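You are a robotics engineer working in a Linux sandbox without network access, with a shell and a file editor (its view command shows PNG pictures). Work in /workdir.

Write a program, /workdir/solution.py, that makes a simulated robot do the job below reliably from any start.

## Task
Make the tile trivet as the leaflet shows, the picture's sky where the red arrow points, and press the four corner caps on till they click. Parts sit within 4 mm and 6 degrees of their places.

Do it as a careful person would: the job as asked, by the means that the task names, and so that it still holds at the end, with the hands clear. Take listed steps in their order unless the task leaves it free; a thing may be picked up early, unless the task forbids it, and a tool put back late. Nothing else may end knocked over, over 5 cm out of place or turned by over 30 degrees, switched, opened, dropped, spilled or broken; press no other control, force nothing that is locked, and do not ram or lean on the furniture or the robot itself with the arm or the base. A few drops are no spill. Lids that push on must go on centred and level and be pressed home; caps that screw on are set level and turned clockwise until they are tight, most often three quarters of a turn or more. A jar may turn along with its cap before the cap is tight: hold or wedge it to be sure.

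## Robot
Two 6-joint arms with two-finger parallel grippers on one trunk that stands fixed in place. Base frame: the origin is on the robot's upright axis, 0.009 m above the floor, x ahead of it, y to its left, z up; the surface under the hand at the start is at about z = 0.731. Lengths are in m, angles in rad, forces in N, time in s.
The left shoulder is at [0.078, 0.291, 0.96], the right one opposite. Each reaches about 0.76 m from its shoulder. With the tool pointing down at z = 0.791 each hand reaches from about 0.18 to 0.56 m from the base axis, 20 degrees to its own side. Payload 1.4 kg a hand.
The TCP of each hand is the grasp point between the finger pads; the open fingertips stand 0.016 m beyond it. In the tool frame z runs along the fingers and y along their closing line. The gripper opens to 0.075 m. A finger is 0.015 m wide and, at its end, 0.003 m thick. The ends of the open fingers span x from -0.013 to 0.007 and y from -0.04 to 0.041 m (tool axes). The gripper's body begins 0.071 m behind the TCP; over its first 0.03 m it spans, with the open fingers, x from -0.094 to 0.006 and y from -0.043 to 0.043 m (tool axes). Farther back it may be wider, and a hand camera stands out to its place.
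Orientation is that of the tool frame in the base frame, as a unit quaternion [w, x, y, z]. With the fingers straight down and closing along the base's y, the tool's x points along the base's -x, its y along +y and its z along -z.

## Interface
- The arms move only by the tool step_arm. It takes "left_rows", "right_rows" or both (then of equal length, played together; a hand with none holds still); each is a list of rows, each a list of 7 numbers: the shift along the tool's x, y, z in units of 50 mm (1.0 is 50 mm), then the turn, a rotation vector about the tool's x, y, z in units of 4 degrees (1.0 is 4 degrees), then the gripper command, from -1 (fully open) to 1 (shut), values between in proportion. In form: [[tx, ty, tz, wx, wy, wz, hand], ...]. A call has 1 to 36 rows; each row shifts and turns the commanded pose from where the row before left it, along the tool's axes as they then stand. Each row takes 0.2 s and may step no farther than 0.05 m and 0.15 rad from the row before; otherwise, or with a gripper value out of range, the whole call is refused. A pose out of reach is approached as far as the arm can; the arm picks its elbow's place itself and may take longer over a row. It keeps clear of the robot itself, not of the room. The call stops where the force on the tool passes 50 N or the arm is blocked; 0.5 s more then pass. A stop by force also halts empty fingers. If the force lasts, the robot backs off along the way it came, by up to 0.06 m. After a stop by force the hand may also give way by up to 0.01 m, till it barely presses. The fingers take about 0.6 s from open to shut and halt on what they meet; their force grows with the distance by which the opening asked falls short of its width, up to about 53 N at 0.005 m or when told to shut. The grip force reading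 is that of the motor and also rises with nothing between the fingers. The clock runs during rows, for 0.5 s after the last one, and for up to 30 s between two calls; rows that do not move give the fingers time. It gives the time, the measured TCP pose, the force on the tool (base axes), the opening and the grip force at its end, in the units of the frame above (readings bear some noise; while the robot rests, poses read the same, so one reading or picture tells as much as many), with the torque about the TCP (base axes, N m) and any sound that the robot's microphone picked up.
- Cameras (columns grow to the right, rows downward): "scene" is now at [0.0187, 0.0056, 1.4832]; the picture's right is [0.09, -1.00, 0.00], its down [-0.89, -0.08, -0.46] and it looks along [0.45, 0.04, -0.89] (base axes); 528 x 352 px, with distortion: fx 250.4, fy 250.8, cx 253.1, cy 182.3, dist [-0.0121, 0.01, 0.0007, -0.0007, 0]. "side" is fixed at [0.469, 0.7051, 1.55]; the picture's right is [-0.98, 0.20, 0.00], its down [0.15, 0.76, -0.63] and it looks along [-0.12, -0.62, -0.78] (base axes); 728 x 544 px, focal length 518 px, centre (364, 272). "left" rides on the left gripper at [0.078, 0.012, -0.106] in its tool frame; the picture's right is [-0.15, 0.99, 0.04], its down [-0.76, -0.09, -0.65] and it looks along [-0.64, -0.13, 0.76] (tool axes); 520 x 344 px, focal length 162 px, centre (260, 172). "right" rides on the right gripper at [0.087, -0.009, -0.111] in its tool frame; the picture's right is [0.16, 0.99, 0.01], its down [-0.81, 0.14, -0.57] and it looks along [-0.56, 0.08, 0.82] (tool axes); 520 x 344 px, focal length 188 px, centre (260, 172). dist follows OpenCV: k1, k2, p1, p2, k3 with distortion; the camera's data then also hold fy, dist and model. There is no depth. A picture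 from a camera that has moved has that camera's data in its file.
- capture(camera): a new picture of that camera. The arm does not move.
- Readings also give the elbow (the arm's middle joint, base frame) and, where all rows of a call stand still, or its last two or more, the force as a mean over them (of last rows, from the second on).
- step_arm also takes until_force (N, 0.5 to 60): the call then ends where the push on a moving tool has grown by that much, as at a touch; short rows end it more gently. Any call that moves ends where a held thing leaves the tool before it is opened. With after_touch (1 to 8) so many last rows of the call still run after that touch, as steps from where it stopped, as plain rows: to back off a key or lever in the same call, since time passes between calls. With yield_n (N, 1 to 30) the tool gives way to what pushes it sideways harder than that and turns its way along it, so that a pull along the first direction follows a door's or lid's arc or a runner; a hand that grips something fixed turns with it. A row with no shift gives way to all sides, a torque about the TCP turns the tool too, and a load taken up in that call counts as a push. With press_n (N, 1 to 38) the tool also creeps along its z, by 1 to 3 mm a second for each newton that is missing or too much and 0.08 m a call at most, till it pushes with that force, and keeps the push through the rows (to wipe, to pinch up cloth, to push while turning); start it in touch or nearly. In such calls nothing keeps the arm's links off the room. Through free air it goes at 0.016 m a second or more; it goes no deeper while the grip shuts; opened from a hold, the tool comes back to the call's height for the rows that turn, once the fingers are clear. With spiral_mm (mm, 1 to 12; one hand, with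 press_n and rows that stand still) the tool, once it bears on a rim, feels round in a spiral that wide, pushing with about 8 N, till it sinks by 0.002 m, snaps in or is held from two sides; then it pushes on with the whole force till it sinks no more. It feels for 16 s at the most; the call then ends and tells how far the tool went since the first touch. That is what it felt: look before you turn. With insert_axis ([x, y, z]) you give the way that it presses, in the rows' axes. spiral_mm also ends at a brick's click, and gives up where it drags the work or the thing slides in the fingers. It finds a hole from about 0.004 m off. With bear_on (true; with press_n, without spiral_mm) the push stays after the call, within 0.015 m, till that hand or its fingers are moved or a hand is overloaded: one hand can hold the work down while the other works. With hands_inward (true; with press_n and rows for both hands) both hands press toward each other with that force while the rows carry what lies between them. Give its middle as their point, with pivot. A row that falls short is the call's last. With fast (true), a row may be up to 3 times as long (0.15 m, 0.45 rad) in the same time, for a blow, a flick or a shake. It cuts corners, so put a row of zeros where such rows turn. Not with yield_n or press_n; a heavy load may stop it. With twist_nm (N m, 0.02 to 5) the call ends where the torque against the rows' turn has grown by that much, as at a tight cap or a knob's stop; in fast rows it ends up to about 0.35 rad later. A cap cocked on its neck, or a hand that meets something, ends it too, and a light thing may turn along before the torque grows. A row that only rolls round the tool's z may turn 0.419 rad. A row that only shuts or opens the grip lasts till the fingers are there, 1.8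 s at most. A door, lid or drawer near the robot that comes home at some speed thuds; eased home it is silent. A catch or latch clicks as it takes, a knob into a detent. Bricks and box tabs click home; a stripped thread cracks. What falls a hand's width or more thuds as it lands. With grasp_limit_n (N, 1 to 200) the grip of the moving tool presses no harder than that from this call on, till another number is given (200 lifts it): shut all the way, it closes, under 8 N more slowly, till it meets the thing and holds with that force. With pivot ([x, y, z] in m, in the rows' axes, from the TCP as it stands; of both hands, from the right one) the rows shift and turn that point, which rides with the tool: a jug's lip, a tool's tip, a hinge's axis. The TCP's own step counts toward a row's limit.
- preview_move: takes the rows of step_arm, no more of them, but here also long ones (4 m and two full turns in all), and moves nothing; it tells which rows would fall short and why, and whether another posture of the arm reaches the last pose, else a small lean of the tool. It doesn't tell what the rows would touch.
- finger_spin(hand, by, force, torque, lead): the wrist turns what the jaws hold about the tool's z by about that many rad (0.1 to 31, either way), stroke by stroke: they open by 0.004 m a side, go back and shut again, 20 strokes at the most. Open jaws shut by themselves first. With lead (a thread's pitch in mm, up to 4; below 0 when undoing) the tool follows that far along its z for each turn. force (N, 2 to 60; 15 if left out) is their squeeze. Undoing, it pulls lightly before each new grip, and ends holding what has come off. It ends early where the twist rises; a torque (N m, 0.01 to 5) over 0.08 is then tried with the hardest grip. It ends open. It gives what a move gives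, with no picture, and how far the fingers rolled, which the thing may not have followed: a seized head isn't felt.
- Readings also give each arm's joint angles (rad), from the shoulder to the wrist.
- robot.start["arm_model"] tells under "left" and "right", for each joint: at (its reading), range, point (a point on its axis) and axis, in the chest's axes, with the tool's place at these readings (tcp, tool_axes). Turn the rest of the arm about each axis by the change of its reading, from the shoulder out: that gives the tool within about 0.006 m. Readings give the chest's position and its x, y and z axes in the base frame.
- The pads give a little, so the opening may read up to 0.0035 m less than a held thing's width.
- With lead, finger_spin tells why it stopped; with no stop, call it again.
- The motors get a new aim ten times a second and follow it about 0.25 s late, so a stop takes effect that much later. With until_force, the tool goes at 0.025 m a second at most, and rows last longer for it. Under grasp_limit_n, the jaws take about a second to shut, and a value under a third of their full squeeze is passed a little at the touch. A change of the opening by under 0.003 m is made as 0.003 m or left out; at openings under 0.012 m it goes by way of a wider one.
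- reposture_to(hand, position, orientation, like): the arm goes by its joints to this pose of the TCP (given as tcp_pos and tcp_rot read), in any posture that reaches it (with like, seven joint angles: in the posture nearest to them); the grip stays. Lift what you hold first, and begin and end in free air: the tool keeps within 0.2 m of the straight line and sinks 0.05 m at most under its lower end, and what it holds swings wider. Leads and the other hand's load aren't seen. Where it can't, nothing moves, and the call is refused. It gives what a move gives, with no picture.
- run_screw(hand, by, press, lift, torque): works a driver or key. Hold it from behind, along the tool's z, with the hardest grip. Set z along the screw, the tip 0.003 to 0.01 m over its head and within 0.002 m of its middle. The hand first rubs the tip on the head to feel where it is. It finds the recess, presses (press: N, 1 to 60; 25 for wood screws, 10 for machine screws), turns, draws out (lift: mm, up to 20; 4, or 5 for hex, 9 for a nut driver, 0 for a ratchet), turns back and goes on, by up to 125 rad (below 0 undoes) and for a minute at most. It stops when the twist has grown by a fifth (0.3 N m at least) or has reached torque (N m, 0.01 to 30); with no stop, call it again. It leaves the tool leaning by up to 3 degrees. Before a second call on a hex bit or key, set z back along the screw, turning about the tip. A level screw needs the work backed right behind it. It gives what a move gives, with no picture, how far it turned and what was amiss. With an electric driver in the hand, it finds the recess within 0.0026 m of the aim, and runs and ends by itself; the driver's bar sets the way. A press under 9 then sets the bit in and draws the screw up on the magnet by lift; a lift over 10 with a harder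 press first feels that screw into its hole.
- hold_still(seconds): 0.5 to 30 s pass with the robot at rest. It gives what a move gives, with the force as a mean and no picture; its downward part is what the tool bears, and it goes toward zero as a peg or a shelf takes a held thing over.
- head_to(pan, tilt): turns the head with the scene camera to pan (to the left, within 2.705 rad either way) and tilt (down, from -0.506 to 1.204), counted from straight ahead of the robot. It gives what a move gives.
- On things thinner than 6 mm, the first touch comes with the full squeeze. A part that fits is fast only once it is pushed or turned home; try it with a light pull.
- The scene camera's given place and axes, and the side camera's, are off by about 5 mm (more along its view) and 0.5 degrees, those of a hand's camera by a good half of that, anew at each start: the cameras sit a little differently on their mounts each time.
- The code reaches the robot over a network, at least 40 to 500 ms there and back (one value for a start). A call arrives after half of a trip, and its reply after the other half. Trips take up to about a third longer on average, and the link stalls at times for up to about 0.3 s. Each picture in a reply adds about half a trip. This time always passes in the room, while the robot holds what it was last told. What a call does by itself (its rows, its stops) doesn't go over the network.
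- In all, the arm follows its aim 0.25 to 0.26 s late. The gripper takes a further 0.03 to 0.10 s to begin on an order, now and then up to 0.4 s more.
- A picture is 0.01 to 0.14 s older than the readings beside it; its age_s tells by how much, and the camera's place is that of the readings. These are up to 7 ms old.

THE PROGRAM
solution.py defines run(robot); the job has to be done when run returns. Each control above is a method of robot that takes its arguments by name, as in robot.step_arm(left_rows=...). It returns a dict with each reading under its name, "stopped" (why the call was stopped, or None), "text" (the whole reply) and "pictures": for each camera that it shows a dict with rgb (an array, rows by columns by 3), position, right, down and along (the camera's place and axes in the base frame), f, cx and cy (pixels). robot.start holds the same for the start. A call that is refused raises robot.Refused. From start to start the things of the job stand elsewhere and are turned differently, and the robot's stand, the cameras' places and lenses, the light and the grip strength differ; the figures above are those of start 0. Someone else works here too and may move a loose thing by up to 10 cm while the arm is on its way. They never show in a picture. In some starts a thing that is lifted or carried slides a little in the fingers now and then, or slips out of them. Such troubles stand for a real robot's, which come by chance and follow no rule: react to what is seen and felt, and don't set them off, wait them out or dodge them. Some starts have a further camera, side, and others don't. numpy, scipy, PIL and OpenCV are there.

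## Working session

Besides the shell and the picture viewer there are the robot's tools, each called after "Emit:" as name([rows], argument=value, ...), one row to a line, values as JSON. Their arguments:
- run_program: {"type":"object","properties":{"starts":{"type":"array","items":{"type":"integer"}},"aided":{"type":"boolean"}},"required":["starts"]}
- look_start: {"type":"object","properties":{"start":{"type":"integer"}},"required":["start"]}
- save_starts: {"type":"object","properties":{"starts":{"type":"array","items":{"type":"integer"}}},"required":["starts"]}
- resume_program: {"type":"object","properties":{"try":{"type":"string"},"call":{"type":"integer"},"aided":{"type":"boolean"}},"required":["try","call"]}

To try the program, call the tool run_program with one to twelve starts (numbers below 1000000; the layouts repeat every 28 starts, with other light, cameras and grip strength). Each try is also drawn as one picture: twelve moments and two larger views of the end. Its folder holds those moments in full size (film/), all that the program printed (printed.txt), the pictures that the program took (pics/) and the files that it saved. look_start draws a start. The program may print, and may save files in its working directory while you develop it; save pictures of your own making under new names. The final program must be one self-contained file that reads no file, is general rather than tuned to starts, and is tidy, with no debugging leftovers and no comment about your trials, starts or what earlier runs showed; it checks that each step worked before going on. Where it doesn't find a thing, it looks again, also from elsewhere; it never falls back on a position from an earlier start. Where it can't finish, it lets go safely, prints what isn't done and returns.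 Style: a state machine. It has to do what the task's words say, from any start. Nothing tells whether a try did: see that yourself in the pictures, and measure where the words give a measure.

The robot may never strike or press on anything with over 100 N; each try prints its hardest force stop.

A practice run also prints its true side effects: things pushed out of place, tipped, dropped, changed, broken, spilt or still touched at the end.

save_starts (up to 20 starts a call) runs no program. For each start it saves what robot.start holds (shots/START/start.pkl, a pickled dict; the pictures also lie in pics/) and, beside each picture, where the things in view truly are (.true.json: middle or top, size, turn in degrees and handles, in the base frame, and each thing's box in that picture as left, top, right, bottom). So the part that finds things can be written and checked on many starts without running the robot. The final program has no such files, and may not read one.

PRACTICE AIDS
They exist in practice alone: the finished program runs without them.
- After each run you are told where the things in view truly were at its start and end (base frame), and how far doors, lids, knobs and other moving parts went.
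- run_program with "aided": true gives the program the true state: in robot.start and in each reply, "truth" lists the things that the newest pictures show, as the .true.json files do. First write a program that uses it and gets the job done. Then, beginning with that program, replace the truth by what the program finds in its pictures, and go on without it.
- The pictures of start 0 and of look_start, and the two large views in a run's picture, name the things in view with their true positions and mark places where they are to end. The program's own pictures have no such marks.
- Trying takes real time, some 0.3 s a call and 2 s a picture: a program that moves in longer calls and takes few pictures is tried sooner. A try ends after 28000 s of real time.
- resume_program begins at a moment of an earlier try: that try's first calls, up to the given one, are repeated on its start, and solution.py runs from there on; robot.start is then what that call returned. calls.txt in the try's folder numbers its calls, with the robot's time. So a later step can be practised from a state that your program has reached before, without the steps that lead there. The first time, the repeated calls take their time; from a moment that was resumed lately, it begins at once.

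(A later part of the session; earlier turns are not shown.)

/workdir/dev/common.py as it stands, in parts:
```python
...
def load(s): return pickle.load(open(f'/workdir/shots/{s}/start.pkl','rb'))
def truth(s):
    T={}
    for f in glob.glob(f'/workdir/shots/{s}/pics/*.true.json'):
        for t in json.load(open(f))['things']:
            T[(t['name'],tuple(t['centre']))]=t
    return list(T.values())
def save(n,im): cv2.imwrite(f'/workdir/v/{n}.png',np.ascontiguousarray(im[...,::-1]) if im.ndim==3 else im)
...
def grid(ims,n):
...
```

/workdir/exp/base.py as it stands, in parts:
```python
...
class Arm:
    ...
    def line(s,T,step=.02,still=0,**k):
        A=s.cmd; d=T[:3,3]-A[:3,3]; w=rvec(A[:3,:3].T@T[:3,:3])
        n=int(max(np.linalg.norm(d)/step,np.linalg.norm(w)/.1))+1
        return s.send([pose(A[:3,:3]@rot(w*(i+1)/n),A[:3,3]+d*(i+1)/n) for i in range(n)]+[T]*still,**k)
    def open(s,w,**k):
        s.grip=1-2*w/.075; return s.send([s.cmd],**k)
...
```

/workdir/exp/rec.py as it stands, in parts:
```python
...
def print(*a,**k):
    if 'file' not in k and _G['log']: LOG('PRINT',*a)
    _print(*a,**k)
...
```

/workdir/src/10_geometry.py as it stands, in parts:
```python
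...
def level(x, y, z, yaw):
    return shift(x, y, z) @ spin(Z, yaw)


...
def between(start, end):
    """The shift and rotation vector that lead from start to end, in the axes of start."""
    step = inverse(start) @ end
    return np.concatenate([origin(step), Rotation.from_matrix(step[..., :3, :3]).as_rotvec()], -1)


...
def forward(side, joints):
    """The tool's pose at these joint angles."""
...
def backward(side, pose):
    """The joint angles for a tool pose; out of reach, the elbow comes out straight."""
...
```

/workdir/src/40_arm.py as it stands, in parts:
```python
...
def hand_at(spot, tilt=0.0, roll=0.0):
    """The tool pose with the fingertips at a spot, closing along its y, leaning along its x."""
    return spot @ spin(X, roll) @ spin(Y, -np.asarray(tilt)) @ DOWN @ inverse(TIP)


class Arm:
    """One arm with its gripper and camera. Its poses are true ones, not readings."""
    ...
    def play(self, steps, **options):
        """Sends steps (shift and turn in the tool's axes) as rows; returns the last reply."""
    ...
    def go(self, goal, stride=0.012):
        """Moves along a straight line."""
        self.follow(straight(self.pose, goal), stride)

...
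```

```bash
cd /workdir && cat src/60_plan.py src/70_skills.py
```

```text
# ---------------------------------------------------------------- planning

HOVER = 0.045
JAW_ROOM = 0.009
CARRY_TILTS = np.array([-30, -15, 0, 10, 20, 30, 38, 45]) * DEG
BUILD_TILTS = np.array([-10, 0, 5, 10, 15, 20, 25, 30]) * DEG
DETOUR_COST = 4.0
Carry = collections.namedtuple("Carry", "cost arm part grasp goal")


def hand_points(opening):
    """Points on the outside of the gripper and its camera, in the tool's frame."""
    finger = MM * np.array([[7, 0, 16], [-7, 0, 16], [7, 3, 16], [0, 3, 16], [-7, 3, 16], [-17, 3, 6],
                            [-32, 4, -9], [-55, 15, -32], [-90, 30, -71], [7, 12, -9], [7, 30, -52]])
    body = MM * np.array([[6, 46, -75], [0, 46, -105], [-94, 46, -105], [-80, 30, -170],
                          [-10, 35, -170], [85, 25, -92], [103, 25, -105], [45, 10, -125]])
    half = np.r_[finger + [0, opening / 2, 0], body]
    return np.r_[half, half * [1, -1, 1]]


def opening_for(shape):
    return 2 * shape.size[1] + JAW_ROOM


def grasps_for(shape, building):
    """Tool poses in the part's frame, and what each costs.

    For building, tiles are held at their upper and lower edges, and rails so that the
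    hand camera sees one of their holes.
    """
    sides, offsets = np.array([0, 180]), np.zeros(1)
    if shape.kind == "cap":
        sides = np.arange(0, 360, 15)
    elif shape.kind == "tile":
        sides, offsets = (sides, [0.004]) if building else (np.arange(0, 360, 90), [-0.008, 0.004, 0.016])
    else:
        offsets = [shape.size[0] - 0.076] if building else np.linspace(-0.7, 0.7, 7) * shape.size[0]
    side, offset, tilt = combinations(sides * DEG, offsets, BUILD_TILTS if building else CARRY_TILTS)
    corner = 7 * MM * np.sin(tilt)
    spots = spin(Z, side) @ shift(corner - offset, 0, 1.5 * MM + np.abs(corner))
    cost = (tilt / (0.25 if building else 0.5)) ** 2 + 2 * (offset / shape.size[0]) ** 2
    return hand_at(spots, tilt), cost


def effort(table, relief, arm, poses, opening):
    """What it costs to have the hand at these poses: infinite out of reach, high among things."""
    cost = np.full(poses.shape[:-2], np.inf)
    able = arm.reaches(poses, 0.06)
    able[able] = arm.reaches(raised(poses[able], HOVER), 0.06)
    points = carried(poses[able], hand_points(opening))
    intrusion = np.maximum(relief[map_cells(points)] + table.height - points[..., 2], 0).max(-1, initial=0)
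    joints = arm.joints_for(poses[able])
    cost[able] = (np.minimum((intrusion / 0.0025) ** 2, 2000 * intrusion)
                  + 3 * np.maximum(0.8 - joints[:, 2], 0) + 3 * np.maximum(joints[:, 2] - 2.5, 0))
    return cost


def carries(table, part, starts, goals, building):
    """For each arm: the grasps, and the cost of carrying the part from starts to goals with each."""
    grasps, base_cost = grasps_for(part.shape, building)
    relief, opening = table.relief(part), opening_for(part.shape)
    for arm in table.arms:
        yield arm, grasps, (base_cost + effort(table, relief, arm, starts[:, None] @ grasps, opening)[:, None]
                            + effort(table, table.fixtures if building else relief, arm,
                                     goals[:, None] @ grasps, opening))


def best_carry(table, part, goals, building, later=0.0):
    """The cheapest way to bring the part to one of the goals, with what each costs later on."""
    options = []
    for arm, grasps, cost in carries(table, part, part.pose[None], goals, building):
        cost = cost[0] + np.reshape(later, (-1, 1))
        goal, grasp = np.unravel_index(cost.argmin(), cost.shape)
        options.append(Carry(cost.min(), arm, part, grasps[grasp], goals[goal]))
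    return min(options, key=lambda carry: carry.cost)


def resting_places(table, part, reserved=False):
    """Free poses on the table for the part, and what each costs for being cramped."""
    others = [other for other in [table.board] + table.loose() if other is not part]
    room = depth_inside(table.top & ~table.area(others, 0) & ~np.asarray(reserved) & (MAP_X > 0.2))
    turns = {"cap": [0], "tile": np.arange(0, 360, 30), "rail": np.arange(0, 180, 15)}[part.shape.kind]
    x, y, turn = combinations(np.arange(0.24, 0.58, 0.02), np.arange(-0.66, 0.6, 0.02), turns)
    poses = level(x, y, table.height, turn * DEG)
    half_x, half_y, _ = part.shape.size
    body = np.c_[tuple(combinations(np.linspace(-half_x, half_x, 9), [-half_y, 0, half_y], 0))]
    clearance = room[map_cells(carried(poses, body))].min(1)
    chosen = np.random.default_rng(0).permutation(np.flatnonzero(clearance > 0.012))[:1200]
    return poses[chosen], 100 * np.maximum(0.028 - clearance[chosen], 0)


def best_detour(table, part, goals, reserved=False):
    """The cheapest move to a place on the table from which the part can be built in."""
    places, cramped = resting_places(table, part, reserved)
    if not len(places):
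        return Carry(np.inf, None, part, None, None)
    onward = np.min([cost.min((1, 2)) for _, _, cost in carries(table, part, places, goals, True)], 0)
    way = 2 * length(origin(places) - origin(part.pose))
    return best_carry(table, part, places, False, DETOUR_COST + cramped + way + np.minimum(onward, 40))


def leaflet(unit):
    """The steps in their order: the part's name and the poses on the board that it may take."""
    def slots(x, y, z, turns):
        return level(x * unit, y * unit, z * unit, np.array(turns) * DEG)

    side, top = PEGS[1]
    return ([("short rail", slots(x, 0, 0, [90, 270])) for x in (-side, side)]
            + [("long rail", slots(0, top, 0, [0, 180]))]
            + [(f"tile {column + 1} of row {row + 1}",
                slots((column - 1.5) * PITCH, (1 - row) * PITCH, 0, [0]))
               for row in range(3) for column in range(4)]
            + [("long rail", slots(0, -top, 0, [0, 180]))]
            + [("cap", slots(*peg, RAIL_HEIGHT, np.arange(0, 360, 15))) for peg in PEGS])
# ---------------------------------------------------------------- handling

# How far a pose may lie from its guess (x, y, z, roll, pitch, yaw).
ON_TABLE = np.array([5 * MM, 5 * MM, 1 * MM, 0.2 * DEG, 0.2 * DEG, 4 * DEG])
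IN_HAND = {"tile": np.array([3 * MM, 1 * MM, 0.7 * MM, 0.2 * DEG, 1 * DEG, 0.5 * DEG]),
           "rail": np.array([3 * MM, 1 * MM, 0.7 * MM, 0.2 * DEG, 1 * DEG, 0.5 * DEG]),
           "cap": np.array([3 * MM, 1 * MM, 0.05 * MM, 0.1 * DEG, 0.1 * DEG, 0.1 * DEG])}


class Handler:
    """Moves the arms over the table, and picks parts up and puts them down."""

    def __init__(self, robot):
        self.robot = robot
        self.arms = [Arm(robot, side) for side in SHOULDERS]
        self.table = None
        self.scene_error = shift()

    def travel(self, arm, goal):
        """Takes the hand to the goal, over whatever lies between."""
        path = arm.route(goal)
        if self.table:
            points = hand_points(max(arm.width, arm.opening))
            if arm.load:
                half_x, half_y, _ = arm.load.shape.size
                underside = np.c_[tuple(combinations(np.linspace(-half_x, half_x, 15), [-half_y, half_y], 0))]
                points = np.r_[points, carried(arm.hold, underside)]
            points = carried(path, points)
            ground = self.table.relief(arm.load)[map_cells(points)] + self.table.height
            lift = (ground + 0.008 - points[..., 2]).max(1).clip(0, 0.12)
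            path = raised(path, ndimage.uniform_filter1d(ndimage.maximum_filter1d(lift, 25), 13))
        arm.follow(np.r_[straight(arm.pose, path[0]), path, straight(path[-1], goal)], 0.04)
        arm.settle(goal, 6 * MM)

    def park(self, arm):
        outward = np.sign(SHOULDERS[arm.side][1])
        aside = hand_at(level(0.2, 0.56 * outward, 0.96, 1.1 * outward))
        if length(origin(aside) - origin(arm.pose)) > 0.03:
            self.travel(arm, aside)

    def call(self, arm, goal):
        """Brings an arm to the goal with the other one out of the way."""
        for other in self.arms:
            if other is not arm:
                self.park(other)
        self.travel(arm, goal)

    def overview(self):
        for arm in sorted(self.arms, key=lambda arm: -abs(arm.pose[1, 3])):
            self.park(arm)
        picture = self.robot.capture(camera="scene")["pictures"]["scene"]
        return View(picture, self.scene_error @ camera_pose(picture))

    def locate(self, arm, part, reach):
        """Measures a loose part with the hand camera."""
        view, shape = arm.look(), part.shape
        guess, score = view.search(shape, part.pose, reach, SMALL_TURNS[shape.kind], 1.25 * MM)
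        spread = ON_TABLE * ([1, 1, 0.05, 1, 1, 0.01] if shape.kind == "cap" else 1)
        pose, share = view.fit(shape, guess, spread, self.table.solids(part), radii=(3, 2, 2))
        if score < 0.6 or share < 0.4:
            self.table.false_finds.append((shape, origin(part.pose)))
            part.pose = None
            raise Setback(f"the {part.name} is not where it was seen")
        part.pose = pose

    def touch_down(self, arm, depth):
        """Lowers the hand until it rests lightly on something, about this far below."""
        arm.nudge(-UP * (depth + 2 * MM), 1 + int(depth / 0.005))
        for _ in range(5):
            before = arm.pose[2, 3]
            arm.nudge(-UP * 2 * MM)
            if before - arm.pose[2, 3] < 0.5 * MM:
                return
        raise Setback("found nothing to rest on")

    def pick(self, arm, part, grasp):
        arm.opening = opening_for(part.shape)
        self.call(arm, raised(part.pose @ grasp, HOVER))
        self.locate(arm, part, 0.02)
        above = part.shape.size[2] + 5 * MM
        for _ in range(4):
            arm.go(raised(part.pose @ grasp, above))
            self.locate(arm, part, 0.008)
            if length((origin(part.pose @ grasp) - origin(arm.pose))[:2]) < 2 * MM:
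                break
        arm.settle(part.pose @ grasp, 1.2 * MM)
        arm.grip(0)
        if abs(arm.width - 2 * part.shape.size[1] + 1 * MM) > 3.5 * MM:
            raise Setback(f"the fingers missed the {part.name}")
        along, _, deep = origin(inverse(arm.pose) @ part.pose) - origin(inverse(grasp))
        arm.load, arm.hold = part, shift(along, 0, deep) @ inverse(grasp)
        arm.go(raised(arm.pose, 0.02))
        self.check_hold(arm, arm.look())

    def check_hold(self, arm, view):
        """Measures how the part sits in the fingers."""
        shape = arm.load.shape
        if arm.width < 2 * shape.size[1] - 5 * MM:
            raise Setback(f"the {arm.load.name} slipped out")
        if shape.kind == "cap":
            arm.hold = arm.hold @ spin(Z, np.arctan2(-arm.hold[1, 0], arm.hold[1, 1]))
        crosswise = abs(arm.hold[1, 0]) > 0.7
        spread = IN_HAND[shape.kind][[1, 0, 2, 4, 3, 5] if crosswise else slice(None)]
        pose, share = view.fit(shape, arm.pose @ arm.hold, spread, radii=(3, 2))
        if share < 0.4:
            raise Setback(f"the {arm.load.name} has shifted in the fingers")
        arm.hold = inverse(arm.pose) @ pose

    def let_go(self, arm, rise):
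        arm.grip(arm.width + 6 * MM)
        arm.load = arm.hold = None
        arm.settle(raised(arm.pose, rise), 4 * MM)

    def put_down(self, arm, goal):
        """Sets the held part on the table."""
        part = arm.load
        self.travel(arm, raised(goal @ inverse(arm.hold), HOVER))
        self.check_hold(arm, arm.look())
        arm.settle(raised(goal @ inverse(arm.hold), 4 * MM), 3 * MM)
        self.touch_down(arm, 3 * MM)
        pose = arm.pose @ arm.hold
        part.pose = level(pose[0, 3], pose[1, 3], self.table.height, heading(pose))
        self.let_go(arm, 0.03)
```

```bash
cd /workdir && cat src/75_build.py src/80_job.py exp/rec.py build.py exp/e6.py
```

```text
# ---------------------------------------------------------------- building

class Builder(Handler):
    """Fits the parts to the board."""

    def sight_board(self, arm, view):
        """The board's pose as this arm's camera sees it now."""
        board = self.table.board
        others = [(arm.load.shape, arm.pose @ arm.hold)] if arm.load else []
        pose, share = view.fit(board.shape, board.pose, ON_TABLE, others, radii=(5, 3, 2))
        if share < 0.75:
            guess, _ = view.search(board.shape, board.pose, 0.03, SMALL_TURNS["board"], 2 * MM)
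            pose, share = max((pose, share), view.fit(board.shape, guess, ON_TABLE, others),
                              key=lambda found: found[1])
        if share < 0.5:
            raise Setback("the board is not where it was")
        board.pose = level(pose[0, 3], pose[1, 3], board.pose[2, 3], heading(pose))
        return pose

    def align(self, arm, goal, tolerance):
        """Steers the held part to a pose over the board by eye; returns the board's pose."""
        ends = np.outer([-1, 1], [arm.load.shape.size[0], 0, 0])
        for attempt in range(14):
            view = arm.look()
            self.check_hold(arm, view)
            board = self.sight_board(arm, view)
            miss = carried(board @ goal, ends) - carried(arm.pose @ arm.hold, ends)
            if length(miss * [1, 1, 0.5]).max() < tolerance * (1 + 0.08 * attempt):
                return board
            arm.go(board @ goal @ inverse(arm.hold))
        raise Setback(f"the {arm.load.name} does not come to rest over its place")

    def offset(self, arm, place):
        """How far the two ends of the held part are from a place, in its axes."""
        ends = np.outer([-1, 1], [arm.load.shape.size[0], 0, 0])
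        return carried(inverse(place) @ arm.pose @ arm.hold, ends) - ends

    def fit_rail(self, arm, slot):
        """Threads a rail onto its two pegs and lets it down."""
        unit = self.table.unit
        threaded = PEG_HEIGHT * unit - arm.load.shape.boxes[1, 0, 2]
        tiled = any(part.slot is not None and part.shape.kind == "tile" for part in self.table.parts)
        lowest = TILE_HEIGHT * unit if tiled else 0
        for _ in range(4):
            place = self.align(arm, raised(slot, threaded + 4 * MM), 0.9 * MM) @ slot
            arm.nudge(-UP * 0.012, 4)
            for sway in CORNERS * 2 * MM:
                if self.offset(arm, place)[:, 2].max() > threaded - 4 * MM:
                    arm.nudge(np.r_[sway, 0])
                    arm.nudge(np.r_[-sway, 0])
            if self.offset(arm, place)[:, 2].max() < threaded - 4 * MM:
                break
            arm.nudge(UP * 0.014)
        else:
            raise Setback("the rail does not go onto its pegs")
        self.touch_down(arm, max(self.offset(arm, place)[:, 2].mean() - lowest, 0))
        self.let_go(arm, 0.03)

    def fingers_to(self, arm, spot):
        """Brings the shut fingers over a spot on the board, their flat sides toward its y."""
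        turn, tilt, roll = combinations([0, np.pi], BUILD_TILTS, np.array([-10, 0, 10]) * DEG)
        hands = hand_at(spot @ spin(Z, turn) @ shift(z=7 * MM * np.abs(np.sin(tilt))), tilt, roll)
        costs = np.array([effort(self.table, self.table.fixtures, other, self.table.board.pose @ hands, 0)
                          + 0.2 * length(other.joints_for(self.table.board.pose @ hands) - other.joints)
                          + (tilt / 0.3) ** 2 + (roll / 0.12) ** 2 + 2 * (other is not arm)
                          for other in self.arms])
        which, best = np.unravel_index(costs.argmin(), costs.shape)
        if np.isinf(costs.min()):
            raise Setback("the board is out of reach")
        arm, hand = self.arms[which], hands[best]
        arm.opening = 0
        self.call(arm, raised(self.table.board.pose @ hand, 0.02))
        hand = self.sight_board(arm, arm.look()) @ hand
        arm.settle(raised(hand, 0.014), 2.5 * MM)
        arm.settle(hand, 1.2 * MM)
        return arm

    def push_tile(self, arm, slot, turn, way):
        """Pushes a tile home along its y, turned by turn, from this far out."""
        spot = slot @ spin(Z, turn) @ shift(0, -PITCH / 2 * self.table.unit - way - 0.011, 3 * MM)
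        arm = self.fingers_to(arm, spot)
        direction = (self.table.board.pose @ spot)[:3, 1]
        arm.nudge(direction * (way + 0.014), 5)
        arm.nudge(-direction * 0.011)
        arm.settle(raised(arm.pose, 0.025), 4 * MM)
        return arm

    def lay_tile(self, arm, slot):
        """Sets a tile against its left neighbour, short of its place, and pushes it home.

        The last one of a row is slid in along the right rail.
        """
        pitch = PITCH * self.table.unit
        column = round(slot[0, 3] / pitch + 1.5)
        short = 0.013
        side, back = (1, pitch + 5 * MM) if column == 3 else (-1, short)
        start = slot @ shift(-side * 4 * MM, -back)
        self.align(arm, raised(start, 0.019), 2 * MM)
        board = self.align(arm, raised(start, 2.5 * MM), 1 * MM)
        arm.nudge(board[:3, 0] * side * 9 * MM, 3)
        if column == 3:
            arm.nudge(board[:3, 1] * 0.016, 4)
            if self.offset(arm, board @ start)[:, 1].mean() < 8 * MM:
                raise Setback("the row's last tile does not go in")
            arm.nudge(board[:3, 1] * (back - short - 0.016), 4)
        self.touch_down(arm, 1 * MM)
        way = -self.offset(arm, board @ slot)[:, 1].mean()
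        self.let_go(arm, 0.02)
        arm = self.push_tile(arm, slot, 0, way)
        if column == 2:
            arm = self.push_tile(arm, slot, np.pi / 2, 0)
        return arm

    def press_cap(self, arm, slot):
        raise NotImplementedError
# ---------------------------------------------------------------- the job

def viewpoints(arm, board, count):
    """Varied poses from which the arm's camera sees the board, well above the table."""
    random = np.random.default_rng(1)
    x, y, z, turn, tilt, roll = random.uniform([-0.2, -0.2, 0.07, -2.6, -0.3, -0.45],
                                               [0.06, 0.2, 0.18, 2.6, 0.7, 0.45], (6000, 6)).T
    poses = hand_at(shift(*origin(board)) @ level(x, y, z, turn), tilt, roll)
    poses = poses[arm.reaches(poses, 0.15)]
    hand = carried(poses, hand_points(0))
    poses = poses[(hand[..., 0].min(1) > 0.22) & (hand[..., 0].max(1) < board[0, 3] + 0.12)
                  & (hand[..., 2].min(1) > board[2, 3] + 0.06)]
    marks = carried(board, np.c_[tuple(combinations([-0.1, 0, 0.1], [-0.08, 0, 0.08], 0))])
    shown = arm.look().shows(carried(arm.pose @ inverse(poses), marks)).sum(1)
    sight = origin(poses @ arm.mount) - origin(board)
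    poses = poses[(shown >= 7) & (length(sight) < 0.33) & (sight[:, 2] > 0.6 * length(sight))]
    if len(poses) < count:
        raise Setback("the board is too far away to look at")
    joints = arm.joints_for(poses) * [3, 2, 1.5, 1.5, 2, 0.8]
    chosen = [length(joints - joints.mean(0)).argmin()]
    while len(chosen) < count:
        chosen.append(length(joints[:, None] - joints[chosen]).min(1).argmax())
    return poses[sorted(chosen, key=lambda index: joints[index, 5])]


class Job(Builder):
    """The state machine. Each state is a method that returns the next one, or None at the end."""

    def __init__(self, robot):
        super().__init__(robot)
        self.steps = leaflet(MM)
        self.carry = None
        self.setbacks = 0

    def run(self, state):
        while state:
            try:
                state = state()
            except (Setback, self.robot.Refused) as trouble:
                print("Setback:", trouble)
                self.setbacks += 1
                state = self.recover if self.setbacks < 8 else None

    def measure_up(self):
        """Finds the board, and from views of it the kit's scale and the arms' errors."""
        self.robot.head_to(pan=0.0, tilt=1.05)
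        scene = self.overview()
        face = TABLE_HEIGHT + BOARD_HEIGHT * MM
        eye, seen = origin(scene.pose), find_board(scene, board_shape(1), face)
        scale = (eye[2] - face) / (eye[2] - seen[2, 3])
        board, shape = level(*eye + scale * (origin(seen) - eye), heading(seen)), board_shape(scale)
        sightings = {}
        for arm in self.arms:
            arm.grip(0.02)
            sightings[arm] = []
            for pose in viewpoints(arm, board, 12):
                self.call(arm, pose)
                view = arm.look()
                guess, _ = view.search(shape, board, 0.06, SMALL_TURNS["board"], 3 * MM)
                found, share = view.fit(shape, guess, np.repeat([0.02, 0.1], 3), radii=(10, 6, 4, 2, 2))
                if share > 0.8:
                    sightings[arm].append((arm.joints, arm.mount, inverse(view.pose) @ found))
            if len(sightings[arm]) < 8:
                raise Setback("too few good views of the board")
        scene = self.overview()
        if length(between(seen, find_board(scene, board_shape(1), face))[[0, 1, 5]] * [1, 1, 0.1]) > 2 * MM:
            raise Setback("the board was moved")
        board, factor = calibrate(sightings, board)
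        self.table = table = Table(self.arms, scale * factor, board)
        self.steps = leaflet(table.unit)
        self.scene_error = board @ inverse(find_board(scene, table.board.shape, face))
        scene.pose = self.scene_error @ scene.pose
        table.find_surface(scene)
        table.survey(scene)
        table.find_fixtures()
        return self.plan

    def survey(self):
        view, board = self.overview(), self.table.board
        guess, _ = view.search(board.shape, board.pose, 0.12, np.arange(-40, 41, 5) * DEG, 5 * MM)
        board.pose, _ = view.fit(board.shape, guess, ON_TABLE * [1, 1, 1e-3, 1e-3, 1e-3, 1], radii=(2, 1.5, 1.5))
        self.table.survey(view)
        return self.plan

    def plan(self):
        name, slots = self.steps[0]
        goals = self.table.board.pose @ slots
        parts = [part for part in self.table.loose() if part.name == name]
        if not parts:
            raise Setback(f"no {name} in sight")
        self.carry = min((best_carry(self.table, part, goals, True) for part in parts), key=lambda c: c.cost)
        self.then = self.build
        if self.carry.cost > DETOUR_COST:
            detour = min((best_detour(self.table, part, goals) for part in parts), key=lambda c: c.cost)
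            if detour.cost < self.carry.cost:
                self.carry, self.then = detour, self.move_over
        if np.isinf(self.carry.cost):
            raise Setback(f"cannot reach the {name}")
        return self.fetch

    def fetch(self):
        self.pick(self.carry.arm, self.carry.part, self.carry.grasp)
        return self.then

    def move_over(self):
        self.put_down(self.carry.arm, self.carry.goal)
        return self.survey

    def build(self):
        _, arm, part, _, goal = self.carry
        board = self.table.board
        slot = inverse(board.pose) @ goal
        self.travel(arm, raised(goal @ inverse(arm.hold), 0.036))
        skill = {"rail": self.fit_rail, "tile": self.lay_tile, "cap": self.press_cap}[part.shape.kind]
        arm = skill(arm, slot) or arm
        view = arm.look()
        place = self.sight_board(arm, view) @ slot
        pose, share = view.fit(part.shape, place, ON_TABLE)
        print(part.name, (between(place, pose) / np.repeat([MM, DEG], 3)).round(1), round(share, 2))
        part.slot = slot
        board.shape = board.shape.joined(part.shape, slot)
        self.steps.pop(0)
        self.setbacks = 0
        return self.survey if self.steps else None

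    def recover(self):
        return None


def run(robot):
    job = Job(robot)
    job.run(job.measure_up)
# ---- development wrapper: trace, record, checkpoints
import pickle as _pk, os as _os, time as _tm, sys as _sys
np.set_printoptions(precision=1,suppress=True,linewidth=250)
_U=np.repeat([MM,DEG],3)
class _Rec:
    def __init__(s,robot,n=0):
        s.r=robot; s.start=robot.start; s.Refused=robot.Refused; s.n=n; s.t=0; s.last={}
        s.f=open('rec.pkl','wb'); s.keep('start',{},robot.start)
    def keep(s,name,k,r):
        q={a:b for a,b in r.items() if a not in('pictures','truth')}
        q['pictures']={c:{a:b for a,b in p.items() if a!='rgb'} for c,p in (r.get('pictures') or {}).items()}
        if name=='capture':
            for c,p in r['pictures'].items(): q['pictures'][c]['png']=cv2.imencode('.png',np.asarray(p['rgb']))[1]
        _pk.dump((s.n,name,k,q),s.f); s.f.flush()
    def __getattr__(s,name):
        def f(**k):
            s.n+=1; r=getattr(s.r,name)(**k); s.t=r.get('time_s',s.t); s.keep(name,k,r)
            if name!='capture': s.last=r
            ex=[l for l in r.get('text','').split('\n') if any(w in l for w in('sound','click','thud','heard'))]
            if r.get('stopped') or ex: LOG('  !!',r.get('stopped'),ex)
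            return r
        return f
_G={'log':None,'rob':None,'depth':0,'draw':None}
def LOG(*a):
    print(_G['rob'].n,' '*_G['depth'],*[round(float(x),2) if isinstance(x,(float,np.floating)) else x for x in a],file=_G['log'],flush=True)
def _wrap(cls,name,pre=None,post=None):
    if not hasattr(cls,name): return
    f=getattr(cls,name)
    def g(s,*a,**k):
        if pre: pre(s,*a,**k)
        _G['depth']+=1
        try: r=f(s,*a,**k)
        finally: _G['depth']-=1
        if post: post(r,s,*a,**k)
        return r
    g.__name__=name; setattr(cls,name,g)
def _fitlog(r,v,sh,g,*a,**k):
    LOG('fit',sh.kind,between(g,r[0])/_U,r[1])
    if _G['draw']: _G['draw'](v,sh,g,r)
_wrap(View,'fit',post=_fitlog)
_wrap(View,'search',post=lambda r,v,sh,g,*a:v.pose[2,3]<1.3 and LOG('search',sh.kind,(between(g,r[0])/_U)[[0,1,5]],r[1]))
def _n0(s,*a,**k): s._p=s.pose
_wrap(Arm,'nudge',_n0,lambda r,s,v,*a,**k:LOG('nudge',v/MM,k or '','->',(origin(s.pose)-origin(s._p))/MM,between(s._p,s.pose)[3:]/DEG,np.array(r[s.side+'_contact_force'])))
_wrap(Arm,'go',_n0,lambda r,s,g,*a,**k:LOG('go',(origin(g)-origin(s._p))/MM,'left',(origin(g)-origin(s.pose))/MM,between(s.pose,g)[3:]/DEG))
_wrap(Arm,'grip',_n0,lambda r,s,o,**k:LOG('grip',o/MM,s.width/MM,(origin(s.pose)-origin(s._p))/MM))
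_wrap(Handler,'travel',lambda s,a,g,*r,**k:LOG('travel',a.side,origin(g)/MM,a.joints_for(g)))
for _n in 'pick put_down let_go touch_down align fit_rail lay_tile push_tile press_cap fingers_to tow draw_in seat tamp measure'.split():
    _wrap(Job,_n,lambda s,*a,_n=_n,**k:LOG(_n))
_wrap(Job,'offset',post=lambda r,*a:LOG('offset',r.ravel()/MM))
def _state(name):
    def pre(s):
        LOG('STATE',name,s.steps[0][0] if s.steps else '','t=%d real=%d'%(_G['rob'].t,_tm.time()-_G['t0']))
        if name=='fetch': c=s.carry; LOG('STATE  carry',c.cost,c.arm.side,c.part.name,origin(c.part.pose)[:2]/MM,'->',origin(c.goal)[:2]/MM,'tilt',np.arcsin(-c.grasp[2,0])/DEG)
        if name=='plan':
            _os.makedirs('ck',exist_ok=True)
            with open('ck/%d.pkl'%_G['rob'].n,'wb') as f: _P(f).dump({k:v for k,v in s.__dict__.items() if k not in('carry','then')})
    return pre
class _P(_pk.Pickler):
    def persistent_id(s,o):
        if o is _G['rob']: return 'robot'
        if isinstance(o,type) and globals().get(o.__name__) is o: return o.__name__
class _L(_pk.Unpickler):
    def persistent_load(s,i): return _G['rob'] if i=='robot' else globals()[i]
for _n in 'measure_up survey plan fetch move_over build recover arrange inspect check_step move_board reach_out look_around finish give_up'.split(): _wrap(Job,_n,_state(_n))
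_print=print
def print(*a,**k):
    if 'file' not in k and _G['log']: LOG('PRINT',*a)
    _print(*a,**k)
RESUME=None
def run(robot):
    _G['log']=open('log.txt','w'); _G['t0']=_tm.time(); _G['rob']=rob=_Rec(robot,RESUME[1] if RESUME else 0)
    job=Job(rob); _G['job']=job
    if RESUME:
        job.__dict__.update(_L(open('/workdir/runs/%s/ck/%d.pkl'%RESUME,'rb')).load())
        if 'after_resume' in globals(): return after_resume(job)
    job.run(job.plan if RESUME else job.measure_up)
import glob,sys
parts=[open(f).read().strip('\n') for f in sorted(glob.glob('/workdir/src/*.py'))]
parts+=[open(f'/workdir/exp/{n}.py').read() for n in sys.argv[1:]]
open('/workdir/solution.py','w').write('\n\n\n'.join(parts)+'\n')
import pickle
def run(robot):
    a=Arm(robot,'left'); b=Arm(robot,'right'); rng=np.random.default_rng(0); out=[]
    cmd=[a.reading.copy()]
    def send(tag,Q):
        P=np.r_[[cmd[0]],forward('left',np.array(Q))]; cmd[0]=P[-1]
        r=a.play(between(P[:-1],P[1:])); out.append((tag,np.array(Q),backward('left',a.reading),r['left_contact_force'],r['time_s']))
    b.go(hand_at(level(.3,-.45,.95,-.5)),.04)
    q0=backward('left',hand_at(level(.43,.05,.80,-1.2),.1))
    send('go',np.linspace(backward('left',cmd[0]),q0,20)[1:])
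    for d in np.r_[1:13,11:-13:-1,-11:1]: send('ramp',[q0+d*.002])
    d=np.zeros(6)
    for i in range(100): d=.7*d+rng.normal(0,.006,6); send('one',[q0+d])
    for i in range(50): e=d; d=.7*d+rng.normal(0,.006,6); send('three',q0+np.linspace(e,d,4)[1:])
    for i in range(25): d=.7*d+rng.normal(0,.006,6); send('dither',[q0+d+s for s in (.024,-.02,.016,-.012,.008,-.004,0)])
    for i in range(25): d=.7*d+rng.normal(0,.006,6); send('side',[q0+d+s for s in (-.03,-.03,-.012,0)])
    pickle.dump((q0,out),open('d.pkl','wb'))
```

View /workdir/start0/pics/000_side.png

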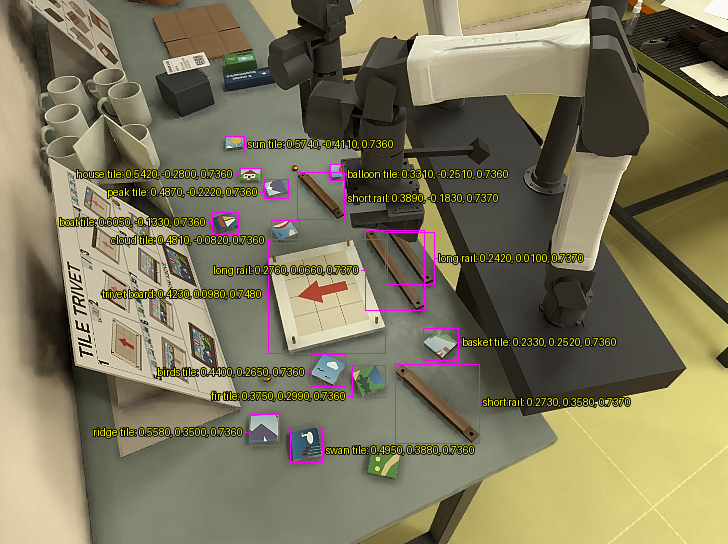

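```bash
cd /workdir && ls runs && cat dev/lib.py dev/common.py dev/replay.py dev/t8.py && cat start0/pics/000_side.true.json 2>/dev/null | head -50; ls start0 start0/pics; python - <<'E'
import json,glob
d=json.load(open(glob.glob('shots/0/pics/*scene.true.json')[0]))
for t in d: print(t)
E
```

```text
003_start0
004_start0
004_start10
004_start21
005_start10
005_start21
006_start21
007_start21
008_start21
009_start21
010_start21
011_start15
012_start15
import glob,sys,os,pickle,json,time
for _f in sorted(glob.glob('/workdir/src/*.py')): exec(compile(open(_f).read(),_f,'exec'))
from common import load,truth,save,up,grid
np.set_printoptions(precision=2,suppress=True,linewidth=200)
import pickle, json, glob, numpy as np, cv2
def load(s): return pickle.load(open(f'/workdir/shots/{s}/start.pkl','rb'))
def truth(s):
    T={}
    for f in glob.glob(f'/workdir/shots/{s}/pics/*.true.json'):
        for t in json.load(open(f))['things']:
            T[(t['name'],tuple(t['centre']))]=t
    return list(T.values())
def save(n,im): cv2.imwrite(f'/workdir/v/{n}.png',np.ascontiguousarray(im[...,::-1]) if im.ndim==3 else im)
def up(im,k,i=cv2.INTER_CUBIC): return cv2.resize(im,None,fx=k,fy=k,interpolation=i)
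def grid(ims,n):
    h=max(i.shape[0] for i in ims); w=max(i.shape[1] for i in ims)
    r=(len(ims)+n-1)//n
    o=np.zeros((r*h,n*w,3),np.uint8)
    for k,i in enumerate(ims):
        if i.ndim==2: i=np.dstack([i]*3)
        o[k//n*h:k//n*h+i.shape[0],k%n*w:k%n*w+i.shape[1]]=i
    return o
"""replay.py RUN [calls...]: replays the run's own solution with overlays for the given calls"""
import sys,pickle,os,glob,numpy as np,cv2
from common import save,up,grid
def records(run):
    f=open(glob.glob(f'/workdir/runs/{run}*/rec.pkl')[0],'rb'); out=[]
    while True:
        try: out.append(pickle.load(f))
        except EOFError: return out
def pic(r):
    for c,p in r['pictures'].items():
        if 'png' in p: p=dict(p); p['rgb']=cv2.imdecode(p['png'],1); return c,p
def show(run,calls,crop=(0,0,520,260),z=1.5,n=2):
    R={r[0]:r for r in records(run)}; x0,y0,x1,y1=crop
    save('a',grid([up(pic(R[c][3])[1]['rgb'][y0:y1,x0:x1],z) for c in calls],n))
if __name__=='__main__': show(sys.argv[1],[int(c) for c in sys.argv[2:]])
from lib import *
from t5 import Fake
names='sun cloud balloon birds peak ridge basket house swan boat fir path'.split()
def world(st):
    tr=truth(st); b=[t for t in tr if 'board' in t['name']][0]; k=(b['size'][0]+b['size'][1])/.436; z=b['foot_top_z'][0]
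    T=Table([],k,level(*b['centre'][:2],z+.012*k,b['yaw']*DEG)); T.arms=[Arm(Fake(),h) for h in SHOULDERS]
    for i,p in enumerate(T.parts):
        c=[t for t in tr if t['name']==(names[i]+' tile' if i<12 else p.name)]
        if c: p.pose=level(*c[0]['centre'][:2],z,c[0]['yaw']*DEG); tr.remove(c[0])
    T.bare=np.outer((MAP_Y>-.65)&(MAP_Y<b['centre'][1]+.42),(MAP_X>.19)&(MAP_X<.9)); T.find_fixtures(); return T
if __name__=='__main__':
  for st in range(28):
    T=world(st); o=[]
    for p in T.loose():
        g,c=grasps_for(p.shape,False); r=T.relief(p)
        e=min((effort(T,r,a,p.pose@g,opening_for(p.shape))+c).min() for a in T.arms)
        if e>4: o.append('%s%s:%.0f r%.2f'%(p.name[:5],origin(p.pose)[:2],e,min(length((origin(p.pose)-s)[:2]) for s in SHOULDERS.values())))
    q=[]
    for n,sl in leaflet(T.unit):
        sh=[p.shape for p in T.parts if p.name==n][0]; g,c=grasps_for(sh,True)
        q.append(min((effort(T,T.fixtures,a,(T.board.pose@sl)[:,None]@g,opening_for(sh))+c).min() for a in T.arms))
    print(st,len(T.loose()),origin(T.board.pose)[:2],round(heading(T.board.pose)/DEG),''.join('X' if x>9 else str(int(x)) for x in q),*o)
start0:
pics

start0/pics:
000_left.json
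000_left.png
000_right.json
000_right.png
000_scene.json
000_scene.png
000_side.json
000_side.png
time_s
things
```

```bash
cd /workdir && cat > exp/e6.py <<'E'
import pickle
def run(robot):
    a=Arm(robot,'left'); b=Arm(robot,'right'); rng=np.random.default_rng(0); out=[]
    cmd=[a.reading.copy()]
    def send(tag,Q):
        P=np.r_[[cmd[0]],forward('left',np.array(Q))]; cmd[0]=P[-1]
        r=a.play(between(P[:-1],P[1:])); out.append((tag,np.array(Q),backward('left',a.reading),r['left_contact_force'],r['time_s']))
    b.go(hand_at(level(.3,-.45,.95,-.5)),.04)
    q0=backward('left',hand_at(level(.43,.05,.80,-1.2),.1))
    try:
        send('go',np.linspace(backward('left',cmd[0]),q0,20)[1:])
        for d in np.r_[1:13,11:-13:-1,-11:1]: send('ramp',[q0+d*.002])
        d=np.zeros(6)
        for i in range(80): d=.7*d+rng.normal(0,.006,6); send('one',[q0+d])
        for i in range(40): e=d; d=.7*d+rng.normal(0,.006,6); send('three',q0+np.linspace(e,d,4)[1:])
        for i in range(12):
            d=.7*d+rng.normal(0,.01,6); send('step',[q0+d])
            for j in range(4): send('wait',[q0+d])
        sg=np.array([1,1,-1,1,1,1])
        for i in range(25): d=.7*d+rng.normal(0,.006,6); send('dither',[q0+d+s*sg for s in (.018,-.015,.012,-.009,.006,-.003,0)])
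        for i in range(25): d=.7*d+rng.normal(0,.006,6); send('side',[q0+d+s for s in (-.015,-.03,-.02,-.01,-.003,0)])
    finally:
        pickle.dump((q0,out),open('d.pkl','wb'))
E
python build.py e6; python - <<'E'
import sys; sys.path.insert(0,'dev')
from common import *
for t in truth(15): print(t)
E
```

```text
{'name': 'trivet board', 'centre': [0.407, -0.103, 0.762], 'size': [0.256, 0.205, 0.038], 'yaw': -104.0, 'tilt': 0, 'foot_top_z': [0.743, 0.781], 'box': [0, 89, 75, 203]}
{'name': 'short rail', 'centre': [0.206, -0.053, 0.75], 'size': [0.196, 0.021, 0.015], 'yaw': 75.0, 'tilt': 0, 'foot_top_z': [0.743, 0.757], 'box': [0, 8, 17, 30]}
{'name': 'long rail', 'centre': [0.317, 0.242, 0.75], 'size': [0.247, 0.021, 0.015], 'yaw': 86.0, 'tilt': 0, 'foot_top_z': [0.743, 0.757], 'box': [87, 82, 254, 120]}
{'name': 'short rail', 'centre': [0.265, -0.014, 0.75], 'size': [0.196, 0.021, 0.015], 'yaw': -100.0, 'tilt': 0, 'foot_top_z': [0.743, 0.757], 'box': [0, 43, 66, 76]}
{'name': 'long rail', 'centre': [0.429, -0.62, 0.75], 'size': [0.247, 0.021, 0.015], 'yaw': 49.0, 'tilt': 0, 'foot_top_z': [0.743, 0.757]}
{'name': 'sun tile', 'centre': [0.517, 0.069, 0.748], 'size': [0.051, 0.051, 0.011], 'yaw': 79.0, 'tilt': 0, 'foot_top_z': [0.743, 0.753], 'box': [89, 179, 121, 206]}
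{'name': 'cloud tile', 'centre': [0.428, 0.25, 0.748], 'size': [0.051, 0.051, 0.011], 'yaw': -122.0, 'tilt': 0, 'foot_top_z': [0.743, 0.753], 'box': [170, 144, 207, 173]}
{'name': 'balloon tile', 'centre': [0.544, -0.175, 0.748], 'size': [0.051, 0.051, 0.011], 'yaw': 67.0, 'tilt': 0, 'foot_top_z': [0.743, 0.753], 'box': [0, 188, 10, 209]}
{'name': 'birds tile', 'centre': [0.446, 0.16, 0.748], 'size': [0.051, 0.051, 0.011], 'yaw': -118.0, 'tilt': 0, 'foot_top_z': [0.743, 0.753], 'box': [124, 150, 160, 183]}
{'name': 'peak tile', 'centre': [0.18, -0.285, 0.748], 'size': [0.051, 0.051, 0.011], 'yaw': 75.0, 'tilt': 0, 'foot_top_z': [0.743, 0.753]}
{'name': 'ridge tile', 'centre': [0.323, -0.506, 0.748], 'size': [0.051, 0.051, 0.011], 'yaw': -96.0, 'tilt': 0, 'foot_top_z': [0.743, 0.753]}
{'name': 'basket tile', 'centre': [0.439, -0.386, 0.748], 'size': [0.051, 0.051, 0.011], 'yaw': -132.0, 'tilt': 0, 'foot_top_z': [0.743, 0.753]}
{'name': 'house tile', 'centre': [0.302, -0.372, 0.748], 'size': [0.051, 0.051, 0.011], 'yaw': -147.0, 'tilt': 0, 'foot_top_z': [0.743, 0.753]}
{'name': 'swan tile', 'centre': [0.425, 0.078, 0.748], 'size': [0.051, 0.051, 0.011], 'yaw': -43.0, 'tilt': 0, 'foot_top_z': [0.743, 0.753], 'box': [73, 135, 115, 171]}
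{'name': 'boat tile', 'centre': [0.62, 0.145, 0.748], 'size': [0.051, 0.051, 0.011], 'yaw': 178.0, 'tilt': 0, 'foot_top_z': [0.743, 0.753]}
{'name': 'fir tile', 'centre': [0.491, -0.301, 0.748], 'size': [0.051, 0.051, 0.011], 'yaw': 60.0, 'tilt': 0, 'foot_top_z': [0.743, 0.753]}
```

Emit:
run_program(starts=[15], aided=true)

```text
start 15: the program ran to its end; ended at 299 s after 280 calls; force stops 0; side effects: none; picture: runs/013_start15/film.png
truly, at the start (base frame, m): trivet board middle [0.407, -0.103, 0.762], turned -104.0 degrees; short rail middle [0.206, -0.053, 0.75], turned 75.0 degrees; long rail middle [0.317, 0.242, 0.75], turned 86.0 degrees; short rail middle [0.265, -0.014, 0.75], turned -100.0 degrees; long rail middle [0.429, -0.62, 0.75], turned 49.0 degrees; sun tile middle [0.517, 0.069, 0.748], turned 79.0 degrees; cloud tile middle [0.428, 0.25, 0.748], turned -122.0 degrees; balloon tile middle [0.544, -0.175, 0.748], turned 67.0 degrees; birds tile middle [0.446, 0.16, 0.748], turned -118.0 degrees; peak tile middle [0.18, -0.285, 0.748], turned 75.0 degrees; ridge tile middle [0.323, -0.506, 0.748], turned -96.0 degrees; basket tile middle [0.439, -0.386, 0.748], turned -132.0 degrees; house tile middle [0.302, -0.372, 0.748], turned -147.0 degrees; swan tile middle [0.425, 0.078, 0.748], turned -43.0 degrees; boat tile middle [0.62, 0.145, 0.748], turned 178.0 degrees; fir tile middle [0.491, -0.301, 0.748], turned 60.0 degrees
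truly, at the end (base frame, m): trivet board middle [0.407, -0.103, 0.762], turned -104.0 degrees; short rail middle [0.206, -0.053, 0.75], turned 75.0 degrees; long rail middle [0.317, 0.242, 0.75], turned 86.0 degrees; short rail middle [0.265, -0.014, 0.75], turned -100.0 degrees; long rail middle [0.429, -0.62, 0.75], turned 49.0 degrees; sun tile middle [0.517, 0.069, 0.748], turned 79.0 degrees; cloud tile middle [0.428, 0.25, 0.748], turned -122.0 degrees; balloon tile middle [0.544, -0.175, 0.748], turned 67.0 degrees; birds tile middle [0.446, 0.16, 0.748], turned -118.0 degrees; peak tile middle [0.18, -0.285, 0.748], turned 75.0 degrees; ridge tile middle [0.323, -0.506, 0.748], turned -96.0 degrees; basket tile middle [0.439, -0.386, 0.748], turned -132.0 degrees; house tile middle [0.302, -0.372, 0.748], turned -147.0 degrees; swan tile middle [0.425, 0.078, 0.748], turned -43.0 degrees; boat tile middle [0.62, 0.145, 0.748], turned 178.0 degrees; fir tile middle [0.491, -0.301, 0.748], turned 60.0 degrees
```

```bash
cd /workdir && cat > dev/j1.py <<'E'
import pickle,numpy as np,matplotlib
E
python -c "import matplotlib" 2>&1; cat > dev/j1.py <<'E'
import pickle,numpy as np,cv2
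from common import save,grid
np.set_printoptions(precision=1,suppress=True,linewidth=200)
q0,out=pickle.load(open('/workdir/runs/013_start15/d.pkl','rb'))
C=np.array([o[1][-1]-q0 for o in out])*1000; Q=np.array([o[2]-q0 for o in out])*1000; T=np.array([o[0] for o in out])
print(q0)
ims=[]
for j in range(6):
    im=np.full((170,1400,3),255,np.uint8)
    for y in range(-20,21,10): cv2.line(im,(0,85-3*y),(1400,85-3*y),(225,225,225))
    for A,c in (C,(0,0,255)),(Q,(255,0,0)):
        cv2.polylines(im,[np.int32(np.c_[np.arange(len(A))*5,85-3*A[:,j]])],False,c,1,cv2.LINE_AA)
    for i in range(1,len(T)):
        if T[i]!=T[i-1] and T[i]!='wait': cv2.line(im,(i*5,0),(i*5,170),(0,160,0))
    ims.append(im)
save('a',grid(ims,1))
for t in 'ramp one three step wait dither side'.split():
    e=(Q-C)[T==t]; print(t,e.mean(0),e.std(0))
E
cd dev && python j1.py
```

```text
Traceback (most recent call last):
  File "<string>", line 1, in <module>
    import matplotlib
ModuleNotFoundError: No module named 'matplotlib'
[-0.6  0.9  1.2  1.  -0.1 -0.6]
ramp [ 0.3 -2.   2.5  0.6  0.5 -0.5] [3.2 6.  4.3 4.4 4.3 3.3]
one [-0.7 -2.3  1.7  1.   0.3  0.9] [2.7 5.2 4.8 4.7 3.3 2.8]
three [-0.1 -3.3  3.9  0.9 -0.8  1.4] [2.2 4.3 3.6 3.7 3.6 2.6]
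step [ 2.4 -4.7  7.2 -1.2 -1.3  0.3] [3.1 5.8 4.8 4.1 3.4 1.2]
wait [ 2.2 -4.9  7.3 -1.3 -1.5  0.1] [2.7 5.7 4.3 3.6 3.9 1.6]
dither [ 2.6 -1.5  0.7  2.9 -1.  -2.4] [1.9 2.7 3.6 2.5 1.8 1.3]
side [ 0.2 -7.8 -3.3  0.9 -4.9 -5.8] [1.5 3.  4.4 3.5 2.1 2.4]
```

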